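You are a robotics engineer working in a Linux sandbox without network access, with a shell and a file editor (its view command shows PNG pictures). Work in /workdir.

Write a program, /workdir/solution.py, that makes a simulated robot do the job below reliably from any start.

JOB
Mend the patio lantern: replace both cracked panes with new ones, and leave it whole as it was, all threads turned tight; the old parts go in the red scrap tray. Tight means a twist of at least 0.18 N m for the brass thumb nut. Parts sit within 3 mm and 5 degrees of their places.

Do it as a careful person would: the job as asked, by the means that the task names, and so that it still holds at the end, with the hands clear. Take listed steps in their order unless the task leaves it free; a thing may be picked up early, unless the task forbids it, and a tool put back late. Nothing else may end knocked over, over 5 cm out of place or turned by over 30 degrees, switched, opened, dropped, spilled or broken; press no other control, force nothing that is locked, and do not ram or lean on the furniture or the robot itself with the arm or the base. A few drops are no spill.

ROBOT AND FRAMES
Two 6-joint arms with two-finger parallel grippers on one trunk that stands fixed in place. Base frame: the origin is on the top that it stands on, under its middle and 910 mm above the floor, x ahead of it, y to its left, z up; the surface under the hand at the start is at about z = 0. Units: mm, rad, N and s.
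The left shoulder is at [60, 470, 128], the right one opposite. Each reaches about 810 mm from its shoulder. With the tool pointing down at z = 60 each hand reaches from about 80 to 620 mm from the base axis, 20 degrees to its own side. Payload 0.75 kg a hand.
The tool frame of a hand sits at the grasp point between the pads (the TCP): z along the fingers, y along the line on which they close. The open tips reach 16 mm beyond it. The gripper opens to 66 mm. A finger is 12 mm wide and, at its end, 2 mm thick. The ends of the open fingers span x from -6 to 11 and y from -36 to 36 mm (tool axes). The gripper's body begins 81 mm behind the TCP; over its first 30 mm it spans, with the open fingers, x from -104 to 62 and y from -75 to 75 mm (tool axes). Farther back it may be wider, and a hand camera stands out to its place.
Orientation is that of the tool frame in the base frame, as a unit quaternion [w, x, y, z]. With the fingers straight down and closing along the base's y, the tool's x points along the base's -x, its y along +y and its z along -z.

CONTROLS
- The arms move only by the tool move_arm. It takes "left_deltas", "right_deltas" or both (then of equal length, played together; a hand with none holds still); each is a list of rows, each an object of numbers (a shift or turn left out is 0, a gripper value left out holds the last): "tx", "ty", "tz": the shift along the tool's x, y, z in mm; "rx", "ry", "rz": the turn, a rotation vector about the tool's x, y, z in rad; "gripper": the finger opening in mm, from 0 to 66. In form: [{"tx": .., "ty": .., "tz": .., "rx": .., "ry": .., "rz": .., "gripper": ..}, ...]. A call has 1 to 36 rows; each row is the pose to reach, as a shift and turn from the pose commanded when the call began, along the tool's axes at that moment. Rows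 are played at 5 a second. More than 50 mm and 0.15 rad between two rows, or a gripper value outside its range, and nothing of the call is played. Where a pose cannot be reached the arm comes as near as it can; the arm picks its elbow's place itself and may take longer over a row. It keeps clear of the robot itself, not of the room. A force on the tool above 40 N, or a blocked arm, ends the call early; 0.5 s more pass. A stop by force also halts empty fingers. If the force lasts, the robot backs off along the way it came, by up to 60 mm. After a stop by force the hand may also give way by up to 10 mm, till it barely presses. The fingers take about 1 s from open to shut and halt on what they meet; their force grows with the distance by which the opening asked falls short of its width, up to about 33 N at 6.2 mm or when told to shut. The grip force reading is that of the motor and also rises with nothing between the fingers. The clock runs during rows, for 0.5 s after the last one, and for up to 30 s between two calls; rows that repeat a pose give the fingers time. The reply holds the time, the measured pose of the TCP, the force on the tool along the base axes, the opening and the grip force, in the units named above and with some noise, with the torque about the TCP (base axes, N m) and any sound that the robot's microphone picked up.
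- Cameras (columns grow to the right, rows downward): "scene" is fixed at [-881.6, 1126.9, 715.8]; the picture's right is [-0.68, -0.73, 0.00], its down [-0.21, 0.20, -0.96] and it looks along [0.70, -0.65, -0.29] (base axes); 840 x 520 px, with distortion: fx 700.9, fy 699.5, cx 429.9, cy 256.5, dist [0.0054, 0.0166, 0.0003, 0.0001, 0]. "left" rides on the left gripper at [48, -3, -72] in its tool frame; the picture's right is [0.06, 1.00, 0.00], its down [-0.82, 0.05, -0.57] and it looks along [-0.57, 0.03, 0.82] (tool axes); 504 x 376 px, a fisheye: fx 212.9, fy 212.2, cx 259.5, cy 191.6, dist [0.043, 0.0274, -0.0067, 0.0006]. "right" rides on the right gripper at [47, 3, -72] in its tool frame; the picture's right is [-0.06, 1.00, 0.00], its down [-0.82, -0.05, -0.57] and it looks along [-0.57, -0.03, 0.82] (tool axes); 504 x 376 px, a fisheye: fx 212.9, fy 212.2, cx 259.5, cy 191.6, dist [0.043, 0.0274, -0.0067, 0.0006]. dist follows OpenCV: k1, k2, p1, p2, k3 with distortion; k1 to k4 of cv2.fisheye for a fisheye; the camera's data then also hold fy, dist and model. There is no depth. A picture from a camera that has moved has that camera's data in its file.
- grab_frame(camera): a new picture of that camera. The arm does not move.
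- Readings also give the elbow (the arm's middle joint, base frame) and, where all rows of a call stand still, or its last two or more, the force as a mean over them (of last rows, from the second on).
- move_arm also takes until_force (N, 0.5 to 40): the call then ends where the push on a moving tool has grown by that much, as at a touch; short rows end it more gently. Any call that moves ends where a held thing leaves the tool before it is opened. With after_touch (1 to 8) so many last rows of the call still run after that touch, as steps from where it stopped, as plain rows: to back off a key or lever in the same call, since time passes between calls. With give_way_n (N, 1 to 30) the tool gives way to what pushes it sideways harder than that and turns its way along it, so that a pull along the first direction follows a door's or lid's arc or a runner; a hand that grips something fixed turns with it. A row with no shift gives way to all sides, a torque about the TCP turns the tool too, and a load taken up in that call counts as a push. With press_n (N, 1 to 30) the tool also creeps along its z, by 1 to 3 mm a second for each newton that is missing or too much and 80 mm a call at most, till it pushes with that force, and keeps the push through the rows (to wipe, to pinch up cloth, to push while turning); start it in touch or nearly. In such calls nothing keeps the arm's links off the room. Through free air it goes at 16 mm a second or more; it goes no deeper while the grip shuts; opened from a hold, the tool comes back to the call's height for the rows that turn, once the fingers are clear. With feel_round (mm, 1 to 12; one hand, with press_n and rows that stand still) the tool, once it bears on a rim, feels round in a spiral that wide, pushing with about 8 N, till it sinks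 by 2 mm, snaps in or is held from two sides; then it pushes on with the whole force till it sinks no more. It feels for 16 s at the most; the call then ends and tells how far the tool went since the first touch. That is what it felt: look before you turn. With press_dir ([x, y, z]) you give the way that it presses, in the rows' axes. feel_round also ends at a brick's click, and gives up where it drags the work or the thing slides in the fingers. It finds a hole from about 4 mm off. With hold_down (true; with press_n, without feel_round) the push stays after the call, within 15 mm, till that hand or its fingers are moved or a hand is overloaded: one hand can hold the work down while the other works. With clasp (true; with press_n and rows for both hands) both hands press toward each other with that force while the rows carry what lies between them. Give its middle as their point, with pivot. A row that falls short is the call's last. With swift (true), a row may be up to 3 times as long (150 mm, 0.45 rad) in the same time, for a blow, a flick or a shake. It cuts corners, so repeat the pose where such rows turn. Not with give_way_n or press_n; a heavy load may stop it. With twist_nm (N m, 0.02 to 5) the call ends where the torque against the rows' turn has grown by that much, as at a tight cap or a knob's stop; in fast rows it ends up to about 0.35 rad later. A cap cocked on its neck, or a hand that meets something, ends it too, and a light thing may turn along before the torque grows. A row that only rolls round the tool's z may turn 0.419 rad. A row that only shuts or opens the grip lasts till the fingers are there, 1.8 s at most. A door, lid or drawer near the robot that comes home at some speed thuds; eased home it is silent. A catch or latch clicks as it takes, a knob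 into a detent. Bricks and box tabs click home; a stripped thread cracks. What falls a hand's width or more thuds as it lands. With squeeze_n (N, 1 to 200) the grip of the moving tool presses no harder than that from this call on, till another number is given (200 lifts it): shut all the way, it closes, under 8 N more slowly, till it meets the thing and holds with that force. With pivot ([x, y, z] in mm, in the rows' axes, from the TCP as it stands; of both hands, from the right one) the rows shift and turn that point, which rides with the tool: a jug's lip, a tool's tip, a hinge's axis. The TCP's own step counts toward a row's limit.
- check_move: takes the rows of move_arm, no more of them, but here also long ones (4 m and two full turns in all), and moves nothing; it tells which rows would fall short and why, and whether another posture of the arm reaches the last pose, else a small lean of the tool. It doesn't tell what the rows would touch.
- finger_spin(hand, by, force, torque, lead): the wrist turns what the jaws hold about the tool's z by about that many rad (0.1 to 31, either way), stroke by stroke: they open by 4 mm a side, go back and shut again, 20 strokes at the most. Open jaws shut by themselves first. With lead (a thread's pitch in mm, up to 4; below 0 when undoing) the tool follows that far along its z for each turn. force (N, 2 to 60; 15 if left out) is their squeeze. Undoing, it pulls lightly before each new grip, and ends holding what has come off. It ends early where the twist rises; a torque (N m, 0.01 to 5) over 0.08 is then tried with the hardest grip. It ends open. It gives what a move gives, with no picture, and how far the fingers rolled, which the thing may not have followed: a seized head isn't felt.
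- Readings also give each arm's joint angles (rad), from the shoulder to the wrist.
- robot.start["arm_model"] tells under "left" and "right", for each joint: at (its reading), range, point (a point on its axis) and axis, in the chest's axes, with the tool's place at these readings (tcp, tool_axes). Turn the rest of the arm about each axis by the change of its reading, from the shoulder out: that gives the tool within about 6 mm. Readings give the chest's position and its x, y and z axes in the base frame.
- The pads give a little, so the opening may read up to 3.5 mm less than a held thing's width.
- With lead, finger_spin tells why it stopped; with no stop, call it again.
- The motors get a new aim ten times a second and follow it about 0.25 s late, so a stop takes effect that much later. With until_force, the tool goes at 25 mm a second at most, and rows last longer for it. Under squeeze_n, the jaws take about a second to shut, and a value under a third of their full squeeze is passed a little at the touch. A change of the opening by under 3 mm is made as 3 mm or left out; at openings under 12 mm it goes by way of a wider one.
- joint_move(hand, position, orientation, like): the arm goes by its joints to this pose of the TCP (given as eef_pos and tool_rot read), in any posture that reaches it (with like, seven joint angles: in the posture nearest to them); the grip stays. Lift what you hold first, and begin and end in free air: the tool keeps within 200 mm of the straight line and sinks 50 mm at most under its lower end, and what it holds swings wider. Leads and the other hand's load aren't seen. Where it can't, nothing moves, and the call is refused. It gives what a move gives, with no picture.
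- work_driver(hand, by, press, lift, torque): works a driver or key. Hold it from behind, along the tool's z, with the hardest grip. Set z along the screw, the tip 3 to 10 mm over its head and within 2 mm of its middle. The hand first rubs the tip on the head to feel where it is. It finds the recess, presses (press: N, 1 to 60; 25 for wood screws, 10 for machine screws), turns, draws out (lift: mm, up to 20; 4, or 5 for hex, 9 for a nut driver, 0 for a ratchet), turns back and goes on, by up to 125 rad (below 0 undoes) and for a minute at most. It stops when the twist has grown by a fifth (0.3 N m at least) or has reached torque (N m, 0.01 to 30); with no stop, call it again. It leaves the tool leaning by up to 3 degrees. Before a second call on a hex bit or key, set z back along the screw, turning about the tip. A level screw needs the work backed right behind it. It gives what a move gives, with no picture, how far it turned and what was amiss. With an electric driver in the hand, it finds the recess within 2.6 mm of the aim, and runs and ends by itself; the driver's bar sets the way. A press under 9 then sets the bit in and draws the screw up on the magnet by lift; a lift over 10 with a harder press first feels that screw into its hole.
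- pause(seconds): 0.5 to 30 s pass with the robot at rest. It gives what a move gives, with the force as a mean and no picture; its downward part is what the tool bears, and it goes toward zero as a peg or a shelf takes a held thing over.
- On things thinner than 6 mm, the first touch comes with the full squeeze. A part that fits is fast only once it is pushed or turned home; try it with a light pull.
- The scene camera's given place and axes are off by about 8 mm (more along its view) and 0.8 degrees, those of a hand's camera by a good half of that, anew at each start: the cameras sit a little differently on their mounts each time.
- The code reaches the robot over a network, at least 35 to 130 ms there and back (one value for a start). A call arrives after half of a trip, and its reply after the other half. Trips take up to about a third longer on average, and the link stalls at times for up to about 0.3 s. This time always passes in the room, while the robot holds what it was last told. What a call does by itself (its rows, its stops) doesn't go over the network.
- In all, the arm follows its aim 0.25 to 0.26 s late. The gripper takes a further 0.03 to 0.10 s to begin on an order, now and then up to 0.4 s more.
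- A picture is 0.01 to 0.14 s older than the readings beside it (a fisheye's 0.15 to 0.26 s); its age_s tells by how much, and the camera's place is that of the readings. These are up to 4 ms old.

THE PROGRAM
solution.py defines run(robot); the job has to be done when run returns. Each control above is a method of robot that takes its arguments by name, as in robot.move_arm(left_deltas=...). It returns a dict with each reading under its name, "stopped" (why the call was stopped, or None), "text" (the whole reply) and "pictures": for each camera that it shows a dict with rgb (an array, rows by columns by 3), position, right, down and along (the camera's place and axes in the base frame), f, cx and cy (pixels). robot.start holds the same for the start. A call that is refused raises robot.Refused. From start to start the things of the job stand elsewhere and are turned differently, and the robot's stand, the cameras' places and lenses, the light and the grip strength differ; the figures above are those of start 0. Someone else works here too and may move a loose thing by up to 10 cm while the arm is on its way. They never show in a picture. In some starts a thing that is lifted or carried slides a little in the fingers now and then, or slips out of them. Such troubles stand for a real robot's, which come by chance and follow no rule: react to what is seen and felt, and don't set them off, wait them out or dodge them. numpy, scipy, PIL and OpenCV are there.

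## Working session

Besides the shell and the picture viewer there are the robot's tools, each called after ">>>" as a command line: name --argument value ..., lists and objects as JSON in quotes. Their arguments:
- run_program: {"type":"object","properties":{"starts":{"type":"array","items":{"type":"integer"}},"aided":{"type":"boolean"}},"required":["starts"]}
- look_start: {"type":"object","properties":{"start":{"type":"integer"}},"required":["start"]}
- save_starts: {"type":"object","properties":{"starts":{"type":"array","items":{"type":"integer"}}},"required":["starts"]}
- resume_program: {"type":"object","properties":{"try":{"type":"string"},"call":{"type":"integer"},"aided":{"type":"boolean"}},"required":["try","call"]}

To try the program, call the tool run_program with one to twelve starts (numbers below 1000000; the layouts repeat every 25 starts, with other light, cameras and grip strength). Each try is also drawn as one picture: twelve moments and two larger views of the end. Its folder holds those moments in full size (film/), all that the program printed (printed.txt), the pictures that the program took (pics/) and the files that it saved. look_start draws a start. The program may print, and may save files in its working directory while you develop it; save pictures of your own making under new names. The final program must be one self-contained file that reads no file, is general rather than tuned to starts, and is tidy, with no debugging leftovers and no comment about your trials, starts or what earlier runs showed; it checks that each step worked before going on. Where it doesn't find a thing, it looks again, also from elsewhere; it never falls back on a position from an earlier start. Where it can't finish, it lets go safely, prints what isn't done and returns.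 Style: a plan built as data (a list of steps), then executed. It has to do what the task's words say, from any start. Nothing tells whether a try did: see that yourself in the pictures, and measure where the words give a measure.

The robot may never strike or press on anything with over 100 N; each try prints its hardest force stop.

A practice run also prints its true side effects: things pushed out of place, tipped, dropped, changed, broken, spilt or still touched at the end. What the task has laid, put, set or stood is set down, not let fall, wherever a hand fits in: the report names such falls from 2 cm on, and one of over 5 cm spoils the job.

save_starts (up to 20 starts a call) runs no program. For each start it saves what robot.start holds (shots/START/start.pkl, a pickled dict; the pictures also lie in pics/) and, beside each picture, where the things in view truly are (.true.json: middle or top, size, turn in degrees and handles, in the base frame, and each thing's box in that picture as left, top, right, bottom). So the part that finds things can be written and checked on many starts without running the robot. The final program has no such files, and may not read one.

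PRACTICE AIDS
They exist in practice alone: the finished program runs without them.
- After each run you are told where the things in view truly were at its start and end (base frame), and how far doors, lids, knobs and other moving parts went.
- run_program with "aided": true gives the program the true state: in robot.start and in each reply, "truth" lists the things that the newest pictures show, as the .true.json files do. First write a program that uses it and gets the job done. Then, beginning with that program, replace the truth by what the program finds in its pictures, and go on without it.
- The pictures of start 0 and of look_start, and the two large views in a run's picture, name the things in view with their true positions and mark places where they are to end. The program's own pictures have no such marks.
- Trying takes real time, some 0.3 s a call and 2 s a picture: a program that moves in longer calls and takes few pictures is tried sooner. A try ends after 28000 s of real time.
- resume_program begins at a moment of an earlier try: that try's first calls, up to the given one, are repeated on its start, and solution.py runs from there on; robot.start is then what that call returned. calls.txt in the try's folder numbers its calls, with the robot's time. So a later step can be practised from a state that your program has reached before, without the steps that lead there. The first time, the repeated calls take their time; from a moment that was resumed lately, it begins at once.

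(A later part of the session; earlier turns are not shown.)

```bash
cd /workdir && cat src/j_panes.py src/k_plan.py src/l_run.py; cat dev/wrap.py dev/full.py dev/res.py dev/mk.sh dev/ed.py
```

```text
# --------------------------------------------------------------------- panes

BOTH_WAYS = (np.eye(4), about(Z, np.pi))
NEAR_CORNER, TILT = X * PANE_HALF, 3 * DEG
MEETING = np.array([330.0, 0.0, 420.0])


def corner_first(seat, height, along, tilt=TILT):
    """A pane over its seat, tilted so that its near corner is the lowest, at this height in the lantern."""
    return seat @ shift(along, 0, height - PANE_FLOOR) @ about(Y, tilt) @ pose(-NEAR_CORNER)


def window_seat(world, arm, L, window):
    """The place of a pane in a window, facing the way that suits the arm."""
    seats = [L @ WINDOWS[window] @ way for way in BOTH_WAYS]
    options = [[P @ PANE_GRASP for P in (seat, corner_first(seat, 152, 45.3), seat @ shift(z=124))] for seat in seats]
    index = world.handiest(arm, options, 24, world.obstacles(("lantern",)))
    if index is None:
        raise Trouble("a window of the lantern is out of reach")
    return seats[index]


def block_grasp(world, arm, block, slot, skip=()):
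    """The tool pose to take a new pane with, leaning in the pane's plane as little as the reach allows."""
    grasps = [block @ SLOTS[slot] @ way @ PANE_GRASP @ about(Y, lean * DEG)
              for way, lean in product(BOTH_WAYS, range(-45, 46, 5))]
    obstacles = world.obstacles(("block", *skip)) + [(block, (60, 55, 0, 34)), (block @ SLOTS[1 - slot], (47, 5, 0, 113))]
    index = world.handiest(arm, [[T, shift(z=36) @ T] for T in grasps], 24, obstacles,
                           [20 * lean_of(T) for T in grasps])
    return None if index is None else grasps[index]


def note_pane_fall(world, T):
    """A pane has slipped from the fingers at T: if that was in a slot or in a window, it stands there now."""
    def within(place, height):
        x, y, z = carry(inv(place), T[:3, 3])
        return max(abs(x), abs(y)) < 5 and z < height

    is_old = len(world.stocked) == len(SLOTS)
    world.stocked |= {k for k, slot in enumerate(SLOTS) if within(world.poses["block"] @ slot, 60)}
    for k in [k for k in world.empty if within(world.poses["lantern"] @ WINDOWS[k], PANE_HEIGHT + 12 * is_old)]:
        world.empty.remove(k)
        if is_old:
            world.cracked.add(k)


def pull_pane(world, window):
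    """Draw a cracked pane up out of its grooves."""
    arm = world.worker
    T = approach(world, arm, "lantern", lambda L: window_seat(world, arm, L, window) @ PANE_GRASP, 50, 24,
                 carry(WINDOWS[window], Z * PANE_HEIGHT))
    seize(arm, "pane", T @ inv(PANE_GRASP))
    world.cracked.remove(window)
    world.empty.add(window)
    T = arm.tool
    arm.follow(arm.straight(T, shift(z=12) @ T, 3) + arm.straight(shift(z=12) @ T, shift(z=123) @ T, 7))


def hand_over(world, giver):
    """Pass the pane to the other hand, which takes it by the opposite edge."""
    taker = world.other(giver)
    toward = -SIDE[giver.side] * Y
    panes = [pose(MEETING - toward * PANE_HEIGHT / 2, np.c_[up, np.cross(toward, up), toward]) for up in (Z, -Z)]
    world.rest(taker)
    first = world.handiest(giver, [[P @ inv(giver.load.pose)] for P in panes], 3, [TABLE])
    if first is None:
        raise Trouble("the hands can't meet")
    world.travel(giver, panes[first] @ inv(giver.load.pose))
    flipped = [giver.tool @ giver.load.pose @ shift(z=PANE_HEIGHT) @ about(X, np.pi) @ way for way in BOTH_WAYS]
    second = world.handiest(taker, [[P @ PANE_GRASP @ shift(z=-70)] for P in flipped], 44, [TABLE])
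    if second is None:
        raise Trouble("the hands can't meet")
    T = flipped[second] @ PANE_GRASP
    world.travel(taker, T @ shift(z=-70), 44)
    taker.line(T, 8)
    taker.settle(T, 1.5)
    seize(taker, "pane", flipped[second])
    giver.load = None
    giver.grip(44)
    giver.line(giver.tool @ shift(z=-60), 10)
    world.rest(giver)


def laying(foot, way, slope):
    """Tool poses to lay a pane down from its lower edge at foot: gripped, and then resting on the lower finger."""
    gripped = foot @ about(X, slope - np.pi / 2) @ way @ PANE_GRASP
    lower_pad = -33 * np.sign(gripped[2, 1]) * Y
    poses = [gripped]
    for angle, depth in zip(np.linspace(slope - 16 * DEG, 7.5 * DEG, 5)[1:], np.linspace(-9, 3, 5)[1:]):
        edge = carry(foot, PANE_HEIGHT * np.array([0, np.cos(angle), np.sin(angle)]))
        poses.append(pose(edge - carry(gripped, lower_pad + Z * depth)) @ gripped)
    return poses + [pose(22 * foot[:3, 1]) @ poses[-1]]


def tray_laying(world, arm, count):
    """The handiest way for an arm to lay the first or second pane in the tray, or None."""
    tray = world.poses["tray"]
    rims = [(tray @ shift(118.5 * way, 0, 0), (1.5, 85, 0, 30)) for way in (1, -1)]
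    rims += [(tray @ shift(0, 83.5 * way, 0), (120, 1.5, 0, 30)) for way in (1, -1)]
    floor = TRAY_FLOOR + 3 * (count - 1)
    options = []
    for yaw, slope, way in product(np.arange(0, 360, 15) * DEG, (45 * DEG, 55 * DEG, 65 * DEG), BOTH_WAYS):
        turn = about(Z, yaw)
        extent = np.abs(turn[:2, :2]) @ (PANE_HALF, PANE_HEIGHT / 2)
        middle = -(np.array([117, 82]) - 12 - extent) * np.clip(2 * turn[:2, 1], -1, 1)
        foot = tray @ shift(*middle, floor) @ turn @ shift(y=-PANE_HEIGHT / 2)
        if extent[1] < 70:
            poses = laying(foot, way, slope)
            options.append([poses[0], shift(z=45) @ poses[0], shift(z=50) @ poses[-1], *poses[1:]])
    load, arm.load = arm.load, None
    index = world.handiest(arm, options, 66, world.obstacles(("tray",))[1:] + rims,
                           [-3 * lean_of(poses[0]) for poses in options])
    arm.load = load
    return None if index is None else options[index]


def lay_in_tray(world, arm, count):
    """Stand the pane's far edge on the tray's floor and let it down on the lower finger."""
    poses = tray_laying(world, arm, count)
    if poses is None:
        raise Trouble("the tray is out of reach")
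    gripped, over, away, *lowering = poses
    world.travel(arm, over)
    touch_down(arm, gripped, 18)
    arm.load = None
    arm.follow([arm.joints], lead=0, relax=False)
    arm.grip(66)
    stops = [arm.tool, *lowering, away]
    arm.follow([q for first, last in zip(stops, stops[1:]) for q in arm.straight(first, last, 5)])


def panes_in_tray(world, arm):
    """Look into the tray and count the panes by how much they pale its red floor."""
    locate(world, arm, "tray", here=False)
    floor = list(product(range(-110, 111, 4), range(-75, 76, 4), [TRAY_FLOOR]))
    pixels = arm.view.project(carry(inv(arm.view.pose) @ world.poses["tray"], floor))
    rgb = arm.view.colours(pixels)
    paleness = rgb[:, 1:].mean(axis=1) / (rgb[:, 0] + 0.05)
    paleness[(likeness("black", rgb) > 0.5) | ~arm.view.inside(pixels)] = 1
    return np.digitize(paleness.mean(), (0.26, 0.42))


def scrap_pane(world, count):
    """Take a cracked pane out of the lantern and lay it in the tray, which then holds so many."""
    worker, helper = world.worker, world.other(world.worker)
    layer = next((arm for arm in (worker, helper) if tray_laying(world, arm, count)), None)
    if layer is None:
        raise Trouble("the tray is out of reach")
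    if len(world.cracked) > 2 - count:
        locate(world, layer, "tray", here=False)
        world.rest(helper)
        pull_pane(world, min(world.cracked))
    if worker.load and tray_laying(world, worker, count) is None:
        hand_over(world, worker)
    layer = next((arm for arm in (helper, worker) if arm.load), layer)
    if layer.load:
        lay_in_tray(world, layer, count)
    if panes_in_tray(world, layer) < count:
        raise Trouble("the pane is not to be seen in the tray")
    world.rest(helper)


def fetch_pane(world):
    """Take a new pane out of the block, with the working hand if that reaches it."""
    def target(block):
        T = block_grasp(world, arm, block, slot)
        if T is None:
            raise Trouble("the new panes are out of reach")
        return T

    slots = sorted(world.stocked, key=lambda k: apart(world.poses["block"] @ SLOTS[k], pose(shoulder(world.worker.side))))
    arm, slot = next(((arm, slot) for arm, slot in product((world.worker, world.other(world.worker)), slots)
                      if block_grasp(world, arm, world.poses["block"], slot) is not None), (None, None))
    if arm is None:
        raise Trouble("there is no new pane within reach")
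    world.rest(world.other(arm))
    T = approach(world, arm, "block", target, 50, 24, carry(SLOTS[slot], Z * 26))
    pane = world.poses["block"] @ SLOTS[slot]
    seize(arm, "pane", pane @ BOTH_WAYS[int(pane[:3, 0] @ T[:3, 0] < 0)])
    world.stocked.remove(slot)
    lift(arm, 60, 34)


def regrip(world, arm):
    """Stand the pane on the table between the loosened fingers and take it anew, square and at the right height."""
    T = free_place(world, arm)
    world.travel(arm, arm.above(T, 40))
    touch_down(arm, T)
    pane, arm.load = levelled(arm.tool @ arm.load.pose, Z * 0), None
    pane[2, 3] = 0
    arm.follow([arm.joints], lead=0, relax=False)
    arm.grip(12)
    arm.line(pane @ PANE_GRASP, 5)
    arm.settle(pane @ PANE_GRASP)
    seize(arm, "pane", pane)
    lift(arm, 50)


def pane_tint(view, T, height, along):
    """How much bluer than the table beside it a view is along a level line of the pane at T."""
    points = np.array([[(x, y, height) for x in along] for y in (-0.7, 0, 0.7, -16, 16)])
    r, g, b = np.moveaxis(view.colours(view.project(carry(T, points))), -1, 0)
    tint = ((g + b) / 2 - r) / (r + g + b + 0.08)
    return tint[:3].mean(axis=0) - np.median(tint[3:, len(along) // 2:])


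def pane_ends(view, T):
    """By how much the lower and the upper edge of the pane show longer in a view than they would at T."""
    along = np.arange(28, 66, 0.25)
    tint = pane_tint(view, T, 0, along)
    lower = along[np.argmax(np.r_[tint[:-1], 0] < max(0.3 * np.median(tint[:12]), 0.013))]
    along = np.arange(34, 54, 0.25)
    upper = along[np.argmin(ndimage.gaussian_filter1d(pane_tint(view, T, PANE_HEIGHT, along), 3, order=1))]
    return lower - PANE_HALF, upper - PANE_HALF


def measure_pane(world, arm):
    """Look at the pane in the hand against the bare table; True if it sits square and about where it should."""
    world.travel(arm, arm.above(free_place(world, arm), 120))
    lower, upper = pane_ends(arm.look(), inv(PANE_GRASP @ arm.mount))
    square = abs(upper - lower) < 2.0
    arm.load = as_load("pane", inv(PANE_GRASP) @ shift(lower) @ about(Y, 0 if square else (upper - lower) / PANE_HEIGHT))
    return square and abs(lower) < 3.5


def square_up(world, arm, anew):
    """Make sure of how the pane sits in the hand."""
    for _ in range(4):
        if anew or np.linalg.norm(rotvec(arm.load.pose @ PANE_GRASP)) > 2 * DEG:
            regrip(world, arm)
        if measure_pane(world, arm):
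            return
        anew = True
    raise Trouble("the pane doesn't sit square in the hand")


def slide_in(world, arm, seat):
    """Lower the pane into its grooves, one corner after the other; False if it doesn't go in."""
    near = carry(arm.load.pose, NEAR_CORNER)
    across = [sweep(np.r_[seat[:2, 1], 0], width) for width in (2, 3.5)]
    swings = [sweep((0, 0, 0.5 / PANE_HALF), width) for width in (2, 3.5, 5)]

    def holding(height, along, tilt):
        return corner_first(seat, height, along, tilt) @ inv(arm.load.pose)

    arm.line(holding(153, 45.3, TILT), 4)
    for stage, searches in (((139, 45.3, TILT), across), ((138.5, 47.2, TILT), []), ((131.5, 47, TILT), swings)):
        slip = sink(arm, holding(*stage), near, searches, steer=searches is across)
        if slip is None:
            return False
        seat = slip @ seat
    if not descend(arm, holding(120, PANE_HALF, 0), near, 6) or not descend(arm, holding(36, PANE_HALF, 0), near, 14):
        return False
    return not descend(arm, holding(22, PANE_HALF, 0), near) and carry(arm.tool, near)[2] < seat[2, 3] + 6


def fit_pane(world, count):
    """Put a new pane into an empty window, so that so many are fitted."""
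    if len(world.empty) <= 2 - count:
        return
    arm, helper, window = world.worker, world.other(world.worker), min(world.empty)
    if not arm.load and not helper.load:
        fetch_pane(world)
    if not arm.load:
        hand_over(world, helper)
    for attempt, offset in enumerate((0, 0.9, -0.9, 0, 1.8, -1.8)):
        square_up(world, arm, attempt == 3)
        T = hover(world, arm, "lantern", lambda L: corner_first(window_seat(world, arm, L, window), 151, 45.3)
                  @ inv(arm.load.pose), 6, None, carry(WINDOWS[window], Z * 115))
        seat = min((world.poses["lantern"] @ WINDOWS[window] @ way for way in BOTH_WAYS),
                   key=lambda seat: -seat[:3, 0] @ T[:3, 0])
        if slide_in(world, arm, seat @ shift(y=offset)):
            world.empty.remove(window)
            let_go(arm, 55)
            return
        arm.line(corner_first(seat, 153, 45.3, 0) @ inv(arm.load.pose), 6)
    raise Trouble("a new pane doesn't go into its grooves")

# ---------------------------------------------------------------------- plan

def clear_hands(world):
    for arm in world.arms:
        world.rest(arm)


Step = namedtuple("Step", "words action arguments")
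PLAN = [Step("survey the table", survey, ()),
        Step("find the cracked panes", find_cracks, ()),
        Step("walk the lantern within reach", walk_within_reach, ()),
        Step("take off the first nut", unscrew, ("first nut",)),
        Step("take off the second nut", unscrew, ("second nut",)),
        Step("take off the roof", lift_off, ("roof",)),
        Step("take off the frame", lift_off, ("frame",)),
        Step("scrap the first cracked pane", scrap_pane, (1,)),
        Step("scrap the second cracked pane", scrap_pane, (2,)),
        Step("fit the first new pane", fit_pane, (1,)),
        Step("fit the second new pane", fit_pane, (2,)),
        Step("put back the frame", put_back, ("frame",)),
        Step("put back the roof", put_back, ("roof",)),
        Step("put back the first nut", put_back, ("first nut",)),
        Step("tighten the first nut", tighten, ("first nut",)),
        Step("put back the second nut", put_back, ("second nut",)),
        Step("tighten the second nut", tighten, ("second nut",)),
        Step("walk the lantern home", walk_home, ()),
        Step("clear the hands", clear_hands, ())]


def back_off(world):
    """After a trouble, get both hands into free air."""
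    for arm in world.arms:
        if not arm.anchored:
            arm.anchor()
        if world.gaps(arm, [arm.joints])[0] < 15 and not arm.load:
            arm.grip(min(arm.opening + 14, 66))
        for _ in range(3):
            if world.gaps(arm, [arm.joints])[0] < 15:
                lift(arm, 45, 30)


def perform(world, step):
    """Try a step until it has worked; False if it won't."""
    for attempt in range(5):
        try:
            if attempt:
                back_off(world)
                gather_fallen(world)
            step.action(world, *step.arguments)
            return True
        except (Trouble, world.robot.Refused) as trouble:
            print(f"{step.words}: {trouble}")
            if isinstance(trouble, Slip) and trouble.name == "pane":
                note_pane_fall(world, trouble.pose)
            elif isinstance(trouble, Slip):
                note_fall(world, trouble.name, trouble.pose)
    return False


def put_away(world):
    """Set down whatever the hands still hold: a pane in the tray, a part on the table."""
    for arm in world.arms:
        if arm.load and arm.load.name == "pane":
            if tray_laying(world, arm, 2) is None:
                hand_over(world, arm)
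                arm = world.other(arm)
            lay_in_tray(world, arm, 2)
        elif arm.load:
            park(world, arm)


def run(robot):
    world = World(robot)
    for number, step in enumerate(PLAN):
        if not perform(world, step):
            for action in (back_off, put_away, clear_hands):
                perform(world, Step("let go safely", action, ()))
            print("Not done: " + "; ".join(later.words for later in PLAN[number:]) + ".")
            return
    print("The lantern is mended.")

# ======================================================================= development wrapper
import pickle, time, traceback
np.set_printoptions(precision=2,suppress=True,linewidth=200)
OUT=open('out.txt','w',buffering=1)
_print=print
def say(*a): _print(*a,file=OUT)
def print(*a): _print(f'[{LOG.n()}]',*a); say('!!!',f'[{LOG.n()}]',*a)
class Log:
    def __init__(s,robot): s.r=robot; s.calls=[]; s.start=robot.start; s.Refused=robot.Refused; s.calls.append(('start',{},robot.start)); s.t=robot.start.get('t',0); s.base=0
    def __getattr__(s,n):
        def f(**k):
            r=getattr(s.r,n)(**k); s.calls.append((n,k,r)); s.t=r.get('t',s.t)
            extra=[l for l in r['text'].split('\n') if not l.startswith(('t:','left_','right_','chest','left joints','right joints','taken','stops so far'))]
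            if extra: say('   #',s.n(),n,extra)
            return r
        return f
    def n(s): return len(s.calls)-1+s.base
    def save(s): pickle.dump(s.calls,open('log.pkl','wb'))
LOG=None
def trace(name,show,owner=None):
    g=globals(); f=getattr(owner,name) if owner else g[name]
    def w(*a,**k):
        t=time.process_time(); r=f(*a,**k)
        m=show(r,*a,**k)
        if m is not None: say(f'[{LOG.n()} t{LOG.t:.0f}] {name}',m,f'({time.process_time()-t:.1f}s)' if time.process_time()-t>1 else '')
        return r
    if owner: setattr(owner,name,w)
    else: g[name]=w
def P(T): return f'({T[0,3]:.1f},{T[1,3]:.1f},{T[2,3]:.1f} yaw {yaw_of(T)/DEG:.1f} tilt {tilt_of(T)/DEG:.1f})'
def TW(T): return twist(T)*[1,1,1,57.3,57.3,57.3]
def FT(a): return f"F {a.reading('contact_force')} o {a.opening}"
def TRUTH(names):
    r=LOG.calls[-1][2]
    return ' '.join(f"<{t['name']} {t['centre']} {t['yaw']} {t['tilt']}>" for t in r.get('truth',[]) if 'centre' in t and any(t['name'].endswith(n) for n in names))
TN={'lantern':['patio lantern'],'block':['block'],'tray':['tray'],'roof':['roof'],'frame':['frame'],'first nut':['nut'],'second nut':['nut']}
trace('recognise',lambda r,w,v,n,*a,**k:f'{v.arm.side} {n} '+('NONE' if r is None else f'{P(v.pose@r.pose)} q {r.quality:.2f} n {r.count} ')+TRUTH(TN[n]))
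trace('fit_mount',lambda r,s,v:f'{s} {TW(inv(MOUNT[s])@r)}')
trace('crack_marks',lambda r,*a:' '.join(f'{k}:{n}/{s:.2f}' for k,(n,s) in enumerate(r) if n>100) or None)
trace('plan_walk',lambda r,*a:str(None if r is None else [(int(np.sign(i[0])),int(np.sign(i[1])),round(i[2]/DEG)) for i in r]))
trace('pivot',lambda r,w,c,an:f'{c} {an/DEG:.0f} -> {P(w.poses["lantern"])}')
trace('approach',lambda r,w,a,n,*x,**k:f'{a.side} {n} at {P(r@DOWN)} err {TW(inv(r)@a.tool)} q {a.joints}')
trace('seize',lambda r,a,n,T:f'{a.side} {n} {FT(a)}')
trace('measure_load',lambda r,w,a,*x:f'{r} {a.load.name} in hand {TW(a.load.pose@DOWN)}')
trace('descend',lambda r,a,l,p=(0,0,0),*x,**k:f'{r} z {carry(l,p)[2]:.1f} miss {carry(a.tool,p)-carry(l,p)} bear {a.bearing:.1f} {FT(a)}')
trace('touch_down',lambda r,a,T,*x:f'{(a.tool-T)[2,3]:.1f} at {P(a.tool@a.load.pose)}')
trace('jiggle',lambda r,a,p,m:f'{len(m)} -> {carry(a.tool,p)} bear {a.bearing:.1f}',Arm)
trace('comes_free',lambda r,a:f'{r} {a.bearing:.1f}')
trace('pane_ends',lambda r,*a:f'{r[0]:.1f} {r[1]:.1f}')
trace('resisting_twist',lambda r,a:f'{r:.2f} q5 {a.joints[5]:.2f}')
trace('panes_in_tray',lambda r,*a:f'{r}')
trace('measure_pane',lambda r,w,a:f'{r}')
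def dump(world,path):
    d={k:v for k,v in world.__dict__.items() if k not in('robot','arms','sightings')}
    d={k:(('arm',v.side) if isinstance(v,Arm) else v) for k,v in d.items()}
    arms=[{k:(tuple(v) if isinstance(v,Load) else v) for k,v in a.__dict__.items() if k not in('robot','view')} for a in world.arms]
    for a in arms: a['reply']={k:v for k,v in a['reply'].items() if k!='pictures'}
    pickle.dump((d,arms,LOG.n()),open(path,'wb'))
def undump(world,path):
    d,arms,n=pickle.load(open(path,'rb'))
    for a,s in zip(world.arms,arms):
        a.__dict__.update(s); a.load=Load(*a.load) if a.load else None
    for k,v in d.items(): setattr(world,k,[a for a in world.arms if a.side==v[1]][0] if isinstance(v,tuple) and v[:1]==('arm',) else v)
    LOG.base=n
def steps(robot,first=0,last=99,source=None):
    w=World(robot)
    if source: undump(w,f'/workdir/runs/{source}/step{first}.pkl')
    for i,step in list(enumerate(PLAN))[first:last+1]:
        dump(w,f'step{i}.pkl'); say(f'=== STEP {i} call {LOG.n()} t {LOG.t:.0f}: {step.words}')
        if not perform(w,step): print('GAVE UP at',i); return w
        if i==0: say('misfit',calibrate(w),[a.offsets/DEG for a in w.arms],{n:P(T) for n,T in w.poses.items()})
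        if i==1: say('cracked',w.cracked)
    dump(w,f'step{i+1}.pkl'); say(f'=== END call {LOG.n()} t {LOG.t:.0f}')
    return w
def run(robot):
    global LOG
    LOG=Log(robot)
    try: main(LOG)
    except Exception: say(traceback.format_exc()); print('FAILED',traceback.format_exc()[-120:])
    finally: LOG.save()
def main(robot): steps(robot)
import sys,re,glob,os
run,first=sys.argv[1],int(sys.argv[2]); last=int(sys.argv[3]) if len(sys.argv)>3 else 99
d=glob.glob(f'/workdir/runs/{run}*')[0]
open('/workdir/dev/cur.py','w').write(f'def main(robot): steps(robot,{first},{last},"{os.path.basename(d)}")\n')
os.system('sh /workdir/dev/mk.sh dev/cur.py')
print(os.path.basename(d),[l for l in open(d+'/out.txt') if l.startswith(f'=== STEP {first} ')])
cd /workdir; cat src/[a-z]_*.py dev/wrap.py "$@" > solution.py
def sub(path,old,new,count=1):
    path='/workdir/'+path
    s=open(path).read(); assert old in s,(path,old); open(path,'w').write(s.replace(old,new,count))
def swap(path,name,new):
    "replace a top-level def (or method) by name"
    import re
    path='/workdir/'+path; s=open(path).read()
    m=re.search(r'^( *)def '+name+r'\(.*?(?=^\1\S|^\S|\Z)',s,re.S|re.M); assert m,name
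    # extend: regex stops at the first line of the same or lower indent after the def line
    start=m.start(); ind=m.group(1); lines=s[start:].split('\n'); n=1
    while n<len(lines) and (not lines[n].strip() or lines[n].startswith(ind+' ')): n+=1
    while not lines[n-1].strip(): n-=1
    open(path,'w').write(s[:start]+new.strip('\n')+'\n'+'\n'.join(lines[n:]))
```

```bash
cd /workdir && head -40 runs/032_start31/out.txt | cut -c1-220; echo ...; grep -n "nut" runs/032_start35/out.txt | tail -40 | cut -c1-260
```

```text
=== STEP 0 call 0 t 0: survey the table
[20 t27] fit_mount left [ 0.36  0.19 -7.17  0.05 -0.11 -0.25] 
[20 t27] fit_mount right [ 2.63  0.47 -9.83  0.07 -0.15  0.66] 
[20 t27] recognise left lantern (168.0,-57.0,-16.4 yaw 86.1 tilt 1.5) q 0.98 n 54 <patio lantern [159.0, -72.0, 85.0] -4.0 0> 
[20 t27] recognise right lantern NONE<patio lantern [159.0, -72.0, 85.0] -4.0 0> (1.1s)
[20 t27] recognise right lantern NONE<patio lantern [159.0, -72.0, 85.0] -4.0 0> (1.2s)
[20 t27] recognise right lantern NONE<patio lantern [159.0, -72.0, 85.0] -4.0 0> (1.2s)
[20 t27] recognise left block NONE<pane block [207.0, -312.0, 17.0] 92.0 0> 
[20 t27] recognise left block NONE<pane block [207.0, -312.0, 17.0] 92.0 0> 
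[20 t27] recognise left block NONE<pane block [207.0, -312.0, 17.0] 92.0 0> 
[20 t27] recognise right block (207.1,-307.2,0.1 yaw 88.5 tilt 0.1) q 1.00 n 73 <pane block [207.0, -312.0, 17.0] 92.0 0> 
[20 t27] recognise left tray (209.7,178.1,-3.1 yaw 117.2 tilt 0.8) q 0.93 n 100 <red scrap tray [206.0, 174.0, 15.0] 117.0 0> 
[20 t27] recognise right tray NONE<red scrap tray [206.0, 174.0, 15.0] 117.0 0> 
[20 t27] recognise right tray (226.1,183.1,5.9 yaw 113.3 tilt 1.0) q 0.89 n 41 <red scrap tray [206.0, 174.0, 15.0] 117.0 0> 
[24 t47] recognise left lantern NONE<patio lantern [159.0, -72.0, 85.0] -4.0 0> (1.3s)
[27 t52] recognise left lantern NONE<patio lantern [159.0, -72.0, 85.0] -4.0 0> (1.1s)
[30 t56] recognise left lantern NONE<patio lantern [159.0, -72.0, 85.0] -4.0 0> (1.3s)
[33 t63] recognise left lantern NONE<patio lantern [159.0, -72.0, 85.0] -4.0 0> (1.5s)
[36 t71] recognise left lantern NONE<patio lantern [159.0, -72.0, 85.0] -4.0 0> (1.4s)
[39 t76] recognise left lantern NONE<patio lantern [159.0, -72.0, 85.0] -4.0 0> (1.4s)
[42 t81] recognise left lantern NONE<patio lantern [159.0, -72.0, 85.0] -4.0 0> (1.4s)
[45 t88] recognise left lantern NONE<patio lantern [159.0, -72.0, 85.0] -4.0 0> (1.5s)
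[48 t93] recognise left lantern NONE<patio lantern [159.0, -72.0, 85.0] -4.0 0> (1.5s)
[51 t98] recognise left lantern NONE<patio lantern [159.0, -72.0, 85.0] -4.0 0> (1.3s)
[54 t104] recognise left tray (205.2,179.1,4.4 yaw 115.1 tilt 0.5) q 0.95 n 152 <red scrap tray [206.0, 174.0, 15.0] 117.0 0> 
[54 t104] fit_mount left [ 0.35  0.15 -7.23 -0.01 -0.12 -0.26] 
[58 t119] recognise right lantern NONE<patio lantern [159.0, -72.0, 85.0] -4.0 0> (1.4s)
[61 t124] recognise right lantern NONE<patio lantern [159.0, -72.0, 85.0] -4.0 0> (1.4s)
[64 t128] recognise right lantern NONE<patio lantern [159.0, -72.0, 85.0] -4.0 0> (1.3s)
[67 t133] recognise right lantern NONE<patio lantern [159.0, -72.0, 85.0] -4.0 0> (1.3s)
[70 t139] recognise right lantern NONE<patio lantern [159.0, -72.0, 85.0] -4.0 0> (1.4s)
[73 t144] recognise right lantern NONE<patio lantern [159.0, -72.0, 85.0] -4.0 0> (1.4s)
[76 t149] recognise right lantern NONE<patio lantern [159.0, -72.0, 85.0] -4.0 0> (1.3s)
[79 t154] recognise right lantern NONE<patio lantern [159.0, -72.0, 85.0] -4.0 0> (1.2s)
[82 t160] recognise right lantern NONE<patio lantern [159.0, -72.0, 85.0] -4.0 0> (1.2s)
[85 t165] recognise right lantern NONE<patio lantern [159.0, -72.0, 85.0] -4.0 0> (1.3s)
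[88 t171] recognise right block (203.9,-315.9,1.4 yaw 90.6 tilt 0.7) q 1.00 n 78 <pane block [207.0, -312.0, 17.0] 92.0 0> 
[88 t171] fit_mount right [ 2.76  0.54 -9.89  0.1  -0.23  0.65] 
misfit [0.61 0.61 2.45 0.29 0.89 0.42] [array([-0.21,  0.1 , -1.21, -1.43, -0.07,  1.17]), array([ 0.39,  0.66, -0.36, -0.32,  0.57, -2.2 ])] {'lantern': '(154.9,-71.7,0.0 yaw 84.4 tilt 0.0)', 'block': '(204.6,-311.7,0.0
=== STEP 1 call 88 t 171: find the cracked panes
...
67:=== STEP 3 call 128 t 289: take off the first nut
71:[170 t384] seize right first nut F [ 0.2  0.6 -0.1] o 23.2 
72:[175 t398] measure_load True first nut in hand [-0.13 -0.13 16.6   0.2   0.17  0.01] 
76:[192 t420] recognise right first nut (298.4,-520.3,3.6 yaw 30.0 tilt 0.0) q 0.94 n 37 <brass thumb nut [162.0, -128.0, 165.0] 18.0 0> <brass thumb nut [291.0, -520.0, 9.0] -130.0 0> 
77:=== STEP 4 call 192 t 420: take off the second nut
81:[227 t506] seize right second nut F [-1.9 -1.2 -3.8] o 23.2 
82:[233 t522] measure_load True second nut in hand [ 0.45 -0.14 18.77  0.08 -0.16 -0.  ] 
86:[250 t544] recognise right second nut (368.5,-520.9,3.1 yaw 30.0 tilt 0.0) q 0.96 n 38 <brass thumb nut [361.0, -521.0, 9.0] -130.0 0> <brass thumb nut [291.0, -520.0, 9.0] -130.0 0> 
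171:=== STEP 13 call 625 t 1214: put back the first nut
172:[629 t1222] recognise right first nut (298.2,-519.9,3.3 yaw 30.0 tilt 0.0) q 0.98 n 38 <brass thumb nut [361.0, -521.0, 9.0] -130.0 0> <brass thumb nut [291.0, -520.0, 9.0] -130.0 0> 
173:[631 t1228] approach right first nut at (298.2,-519.9,19.5 yaw -15.0 tilt 0.0) err [-0.4  -0.42  0.27 -0.07  0.12 -0.4 ] q [-0.22 -0.1   2.45  0.02  0.82  0.1 ] 
174:!!! [632] put back the first nut: the fingers have missed the first nut
175:[637 t1237] recognise right first nut (369.4,-521.0,0.4 yaw 30.0 tilt 0.0) q 1.00 n 32 <brass thumb nut [361.0, -521.0, 9.0] -130.0 0> <brass thumb nut [344.0, -451.0, 9.0] -130.0 0> 
176:!!! [637] put back the first nut: there is no grasp for the first nut
177:!!! [637] put back the first nut: there is no grasp for the first nut
178:!!! [637] put back the first nut: there is no grasp for the first nut
179:!!! [637] put back the first nut: there is no grasp for the first nut
```

```bash
cd /workdir && cat dev/t40.py; python3 dev/t40.py runs/032_start{26,34,36,38,39,41} 2>&1 | tail -40; cat dev/off.py
```

```text
exec(open('/workdir/dev/off.py').read())
import re
for d in sorted(sum((glob.glob(f'/workdir/runs/{r}*') for r in sys.argv[1:]),[])):
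    run=d.split('/')[-1]
    try: w,C=world_of(run+'/','step9.pkl') if 0 else (None,None)
    except: pass
    if not glob.glob(d+'/step9.pkl'): continue
    C=pickle.load(open(d+'/log.pkl','rb')); w=World(Fake(C[0][2])); undump(w,d+'/step9.pkl'); a=w.worker
    on=False; first=False; res=[]
    for l in open(d+'/out.txt'):
        if 'STEP 9 ' in l: on=True
        if 'STEP 11 ' in l: break
        if not on: continue
        m=re.search(r'recognise \w+ lantern \((.*?),(.*?),(.*?) yaw (.*?) tilt (.*?)\)',l)
        if m: L=flat(*map(float,m.group(1,2,3)),float(m.group(4))*DEG); first=True; tilt=m.group(5)
        m=re.search(r'\[(\d+) t\d+\] descend (\w+) z (\S+) miss \[(.*?)\]',l)
        if m and first:
            first=False; a.reply=C[int(m.group(1))][2]
            pane=a.tool@inv(PANE_GRASP); near=carry(inv(L)@pane,NEAR_CORNER)
            miss=np.array(list(map(float,m.group(4).split())))
            k=int(np.argmin([abs(carry(inv(W),near)[1]) for W in WINDOWS])); loc=carry(inv(WINDOWS[k]),near)
            mw=(L@WINDOWS[k])[:3,:3].T@miss
            print(run[:11].ljust(12),a.side[0],m.group(2).ljust(5),'nearlong' if near[0]*near[1]>0 else 'FARlong ',f'along {abs(loc[0]):.1f} inward {loc[1]:.1f} z {near[2]:.1f} miss along {mw[0]*np.sign(loc[0]):.1f} in {mw[1]:.1f} dz {mw[2]:.1f}','q',a.joints.round(1))
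"offline harness: all of src + helpers"
import glob,pickle,sys,time
for f in sorted(glob.glob('/workdir/src/[a-z]_*.py')): exec(compile(open(f).read(),f,'exec'))
np.set_printoptions(precision=2,suppress=True,linewidth=190)
def load(run): return pickle.load(open(glob.glob(f'/workdir/runs/{run}*/log.pkl')[0],'rb'))
def P(T): return f'({T[0,3]:.1f},{T[1,3]:.1f},{T[2,3]:.1f} yaw {yaw_of(T)/DEG:.1f} tilt {tilt_of(T)/DEG:.1f})'
class Fake:
    def __init__(s,start): s.start=start
def undump(world,path):
    d,arms,*_=pickle.load(open(path,'rb'))
    for a,s in zip(world.arms,arms):
        a.__dict__.update(s); a.load=Load(*a.load) if a.load else None
    for k,v in d.items(): setattr(world,k,[a for a in world.arms if a.side==v[1]][0] if isinstance(v,tuple) and v[:1]==('arm',) else v)
def world_of(run,name='survey.pkl',log=None):
    C=load(log or run); w=World(Fake(C[0][2])); undump(w,glob.glob(f'/workdir/runs/{run}*/{name}')[0]); return w,C
def views_of(w,C):
    last=None
    for i,(n,k,r) in enumerate(C):
        if 'left_eef_pos' in r: last=r
        if n=='grab_frame' and k['camera']!='scene':
            a=w.arms[k['camera']=='right']; keep=a.reply; a.reply=last
            v=View(r['pictures'][k['camera']]); v.arm,v.joints,v.opening,v.pose,v.tool,v.call=a,a.joints,a.opening,a.tool@a.mount,a.tool,i
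            a.reply=keep; v.load=None; yield v
def draw(view,outs=(),scale=3,crop=None,extra=(),text=None):
    im=np.clip(view.rgb[...,::-1]*190,0,255).astype(np.uint8)
    im=cv2.resize(im,None,fx=scale,fy=scale,interpolation=cv2.INTER_CUBIC)
    Q=lambda p:tuple(int(v) for v in np.round(((p+0.5)*scale-0.5)*16))
    for o,T in outs:
        e=o.misfit(T)
        for p,r in zip(view.project(carry(T,o.points)),e):
            cv2.circle(im,Q(p),20,(0,255,0) if abs(r)<0.5 else (0,255,255) if abs(r)<1 else (0,0,255),-1,cv2.LINE_AA,4)
    for p in extra: cv2.circle(im,Q(p),20,(255,0,255),-1,cv2.LINE_AA,4)
    if crop: im=im[int(crop[1]*scale):int(crop[3]*scale),int(crop[0]*scale):int(crop[2]*scale)].copy()
    if text: cv2.putText(im,str(text),(4,16),0,0.55,(0,255,255),2)
    return im
def grid(ims,cols,out='/workdir/dev/m.png'):
    ims=list(ims)
    while len(ims)%cols: ims.append(ims[0]*0)
    cv2.imwrite(out,np.vstack([np.hstack(ims[i:i+cols]) for i in range(0,len(ims),cols)]))
```

```bash
cd /workdir && python3 dev/t40.py 02[0-9] 03 2>&1 | tail -80; ls runs
```

```text
026_start15  r True  FARlong  along 46.3 inward -1.8 z 135.6 miss along 0.5 in -0.7 dz -2.9 q [ 0.9  0.2  1.3  0.   1.6 -1. ]
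026_start18  l True  nearlong along 44.3 inward -1.0 z 136.6 miss along -0.7 in -0.2 dz -2.2 q [-1.2 -0.3  1.9 -0.1  1.5  0.4]
026_start18  l True  FARlong  along 46.6 inward 0.0 z 137.7 miss along 0.1 in -0.2 dz -1.3 q [-1.2 -0.1  1.6 -0.   1.5 -1.2]
026_start3   l True  FARlong  along 45.4 inward -1.0 z 138.1 miss along -1.0 in -1.2 dz -0.9 q [-0.9  0.4  1.  -0.1  1.8  1.2]
026_start3   l True  nearlong along 46.4 inward 0.2 z 138.6 miss along 0.2 in 0.7 dz -0.3 q [-0.8  0.1  1.4 -0.   1.6 -0.3]
026_start5   r True  FARlong  along 46.9 inward 0.2 z 136.0 miss along -0.3 in 0.4 dz -2.9 q [ 1.2  0.3  1.1  0.   1.7 -0.6]
026_start5   r True  FARlong  along 44.1 inward 1.1 z 135.9 miss along 0.2 in 0.5 dz -3.4 q [ 1.1  0.3  1.1 -0.1  1.7  0.8]
026_start7   l True  FARlong  along 44.4 inward -0.1 z 139.8 miss along -0.0 in -0.8 dz 0.4 q [-1.1  0.2  1.3 -0.   1.7  1.4]
026_start7   l True  nearlong along 44.6 inward 0.3 z 138.6 miss along -1.9 in 0.2 dz -0.4 q [-1.  -0.1  1.6  0.   1.6 -0.1]
026_start8   r True  FARlong  along 45.4 inward -0.7 z 139.3 miss along -0.8 in 0.0 dz 0.6 q [ 1.3 -0.   1.5 -0.1  1.5  0.4]
026_start8   r True  nearlong along 45.3 inward 1.3 z 139.2 miss along -0.2 in 1.3 dz 0.2 q [ 1.1 -0.1  1.7 -0.   1.6 -1.4]
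027_start0   l True  FARlong  along 44.3 inward 0.2 z 139.6 miss along -1.0 in 0.3 dz 0.6 q [-1.1  0.2  1.3 -0.   1.6 -0.7]
027_start0   l False FARlong  along 45.7 inward 1.0 z 144.3 miss along -0.0 in 1.5 dz 5.5 q [-1.1  0.2  1.3 -0.1  1.6  0.8]
027_start0   l True  FARlong  along 45.1 inward -0.0 z 136.6 miss along 0.2 in 0.2 dz -2.4 q [-1.1  0.2  1.3 -0.1  1.6  0.8]
027_start15  r True  FARlong  along 46.2 inward -0.7 z 136.3 miss along 0.3 in -0.3 dz -2.6 q [ 0.9  0.3  1.2  0.   1.7 -1. ]
027_start15  r True  FARlong  along 46.5 inward 0.4 z 136.0 miss along 0.7 in -0.5 dz -3.3 q [ 0.8  0.3  1.1 -0.1  1.7  0.5]
027_start18  l True  nearlong along 46.8 inward -1.2 z 136.8 miss along 0.4 in -0.1 dz -1.7 q [-1.2 -0.5  2.  -0.1  1.6  0.5]
027_start18  l True  FARlong  along 48.1 inward 1.1 z 136.8 miss along 0.7 in 0.7 dz -2.3 q [-1.2 -0.3  1.8 -0.   1.5 -1.1]
027_start2   r False nearlong along 46.3 inward 1.1 z 142.6 miss along -0.4 in 0.5 dz 3.6 q [ 1.2  0.1  1.5 -0.1  1.6  1.1]
027_start2   r True  nearlong along 46.4 inward -0.0 z 137.4 miss along 0.2 in -0.7 dz -1.8 q [ 1.2  0.1  1.5 -0.1  1.6  1.1]
027_start2   r False FARlong  along 46.0 inward 1.1 z 141.9 miss along 0.5 in 0.6 dz 2.8 q [ 1.   0.3  1.2 -0.   1.6 -0.6]
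027_start2   r True  FARlong  along 45.8 inward 0.6 z 135.9 miss along 0.3 in 0.3 dz -3.2 q [ 1.   0.3  1.2 -0.   1.6 -0.6]
027_start3   l True  FARlong  along 45.5 inward -0.9 z 137.3 miss along -0.4 in -0.8 dz -1.7 q [-0.9  0.4  1.  -0.1  1.8  1.2]
027_start3   l True  nearlong along 48.1 inward 0.0 z 139.1 miss along -0.8 in 0.3 dz 0.5 q [-0.8  0.1  1.4 -0.   1.6 -0.3]
027_start4   r True  nearlong along 43.7 inward -0.5 z 138.5 miss along -0.6 in -0.9 dz -0.6 q [ 0.7  0.4  1.   0.1  1.8 -1.2]
027_start4   r True  nearlong along 44.1 inward -1.1 z 136.0 miss along -1.5 in 0.1 dz -2.6 q [ 0.9  0.3  1.2 -0.   1.7  0.6]
027_start7   l True  FARlong  along 45.1 inward 0.3 z 137.1 miss along -0.5 in -0.3 dz -2.1 q [-1.1  0.2  1.3 -0.   1.7  1.5]
027_start7   l True  nearlong along 45.2 inward 0.7 z 139.7 miss along -0.7 in 0.6 dz 0.7 q [-1.  -0.1  1.6  0.   1.6 -0.1]
032_start26  r False FARlong  along 46.5 inward -0.8 z 142.6 miss along -0.5 in -0.3 dz 3.9 q [ 1.2  0.2  1.2 -0.   1.6 -0.7]
032_start26  r True  FARlong  along 47.9 inward -0.5 z 139.1 miss along 1.1 in -0.8 dz 0.3 q [ 1.2  0.3  1.2 -0.   1.6 -0.7]
032_start26  r True  FARlong  along 47.1 inward 0.6 z 139.7 miss along 0.3 in -0.1 dz 0.5 q [ 1.1  0.3  1.2 -0.1  1.7  0.8]
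032_start34  r True  FARlong  along 45.0 inward -0.7 z 139.2 miss along -0.0 in -0.1 dz 0.4 q [ 1.1  0.2  1.3  0.   1.7 -1.4]
032_start34  r True  FARlong  along 45.4 inward 0.3 z 139.0 miss along -0.1 in 0.1 dz -0.0 q [ 1.   0.3  1.2 -0.   1.6  0.1]
032_start35  r True  nearlong along 44.7 inward 0.1 z 138.1 miss along -0.7 in -0.2 dz -0.9 q [ 1.2  0.   1.5 -0.   1.6  0.9]
032_start35  r True  FARlong  along 47.3 inward 0.5 z 137.2 miss along 1.1 in 0.0 dz -1.9 q [ 1.1  0.3  1.1  0.1  1.7 -0.7]
032_start36  l True  nearlong along 46.1 inward 0.2 z 139.1 miss along 0.3 in 0.7 dz 0.2 q [-1.2 -0.3  1.8 -0.1  1.5  0.8]
032_start36  l True  nearlong along 45.1 inward 0.1 z 139.7 miss along -1.1 in -0.4 dz 0.5 q [-1.2  0.   1.5 -0.1  1.6  2.3]
032_start38  r True  nearlong along 43.2 inward -0.1 z 138.2 miss along -0.4 in -0.0 dz -1.0 q [ 1.1  0.1  1.3 -0.   1.6  0.4]
032_start38  r True  FARlong  along 46.9 inward 0.4 z 138.7 miss along 0.2 in -0.1 dz -0.5 q [ 1.1  0.5  0.9  0.   1.8 -1.1]
032_start39  l True  nearlong along 45.3 inward -0.4 z 139.4 miss along -0.2 in 0.5 dz 0.7 q [-1.2  0.1  1.4 -0.1  1.6  1. ]
032_start39  l True  nearlong along 46.1 inward -0.3 z 138.9 miss along 0.5 in -0.1 dz -0.0 q [-1.2  0.5  0.8 -0.   1.8  2.5]
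032_start41  r True  nearlong along 46.3 inward 0.0 z 139.0 miss along 0.6 in -0.5 dz -0.2 q [1.2 0.1 1.4 0.  1.6 0.7]
032_start41  r False FARlong  along 44.4 inward 1.4 z 143.4 miss along -1.0 in 1.0 dz 4.2 q [ 1.1  0.3  1.1  0.1  1.7 -0.9]
032_start41  r False FARlong  along 44.7 inward -1.0 z 151.9 miss along -0.7 in -0.3 dz 12.8 q [ 1.1  0.3  1.   0.1  1.7 -0.9]
032_start41  r True  FARlong  along 46.1 inward 1.6 z 139.2 miss along 0.2 in 0.6 dz 0.2 q [ 1.1  0.3  1.1  0.1  1.7 -0.9]
003_start6
004_start1
004_start10
004_start13
005_start1
006_start18
006_start7
007_start20
007_start6
008_start2
009_start2
010_start2
011_start2
012_start2
013_start13
013_start2
014_start8
015_start8
016_start8
017_start8
018_start8
019_start8
020_start8
021_start3
022_start3
023_start12
024_start12
025_start1
025_start4
025_start5
025_start7
026_start1
026_start15
026_start18
026_start3
026_start4
026_start5
026_start7
026_start8
027_start0
027_start1
027_start15
027_start18
027_start2
027_start3
027_start4
027_start7
028_start1
029_start1
030_start3
031_start3
032_start26
032_start31
032_start34
032_start35
032_start36
032_start38
032_start39
032_start41
```

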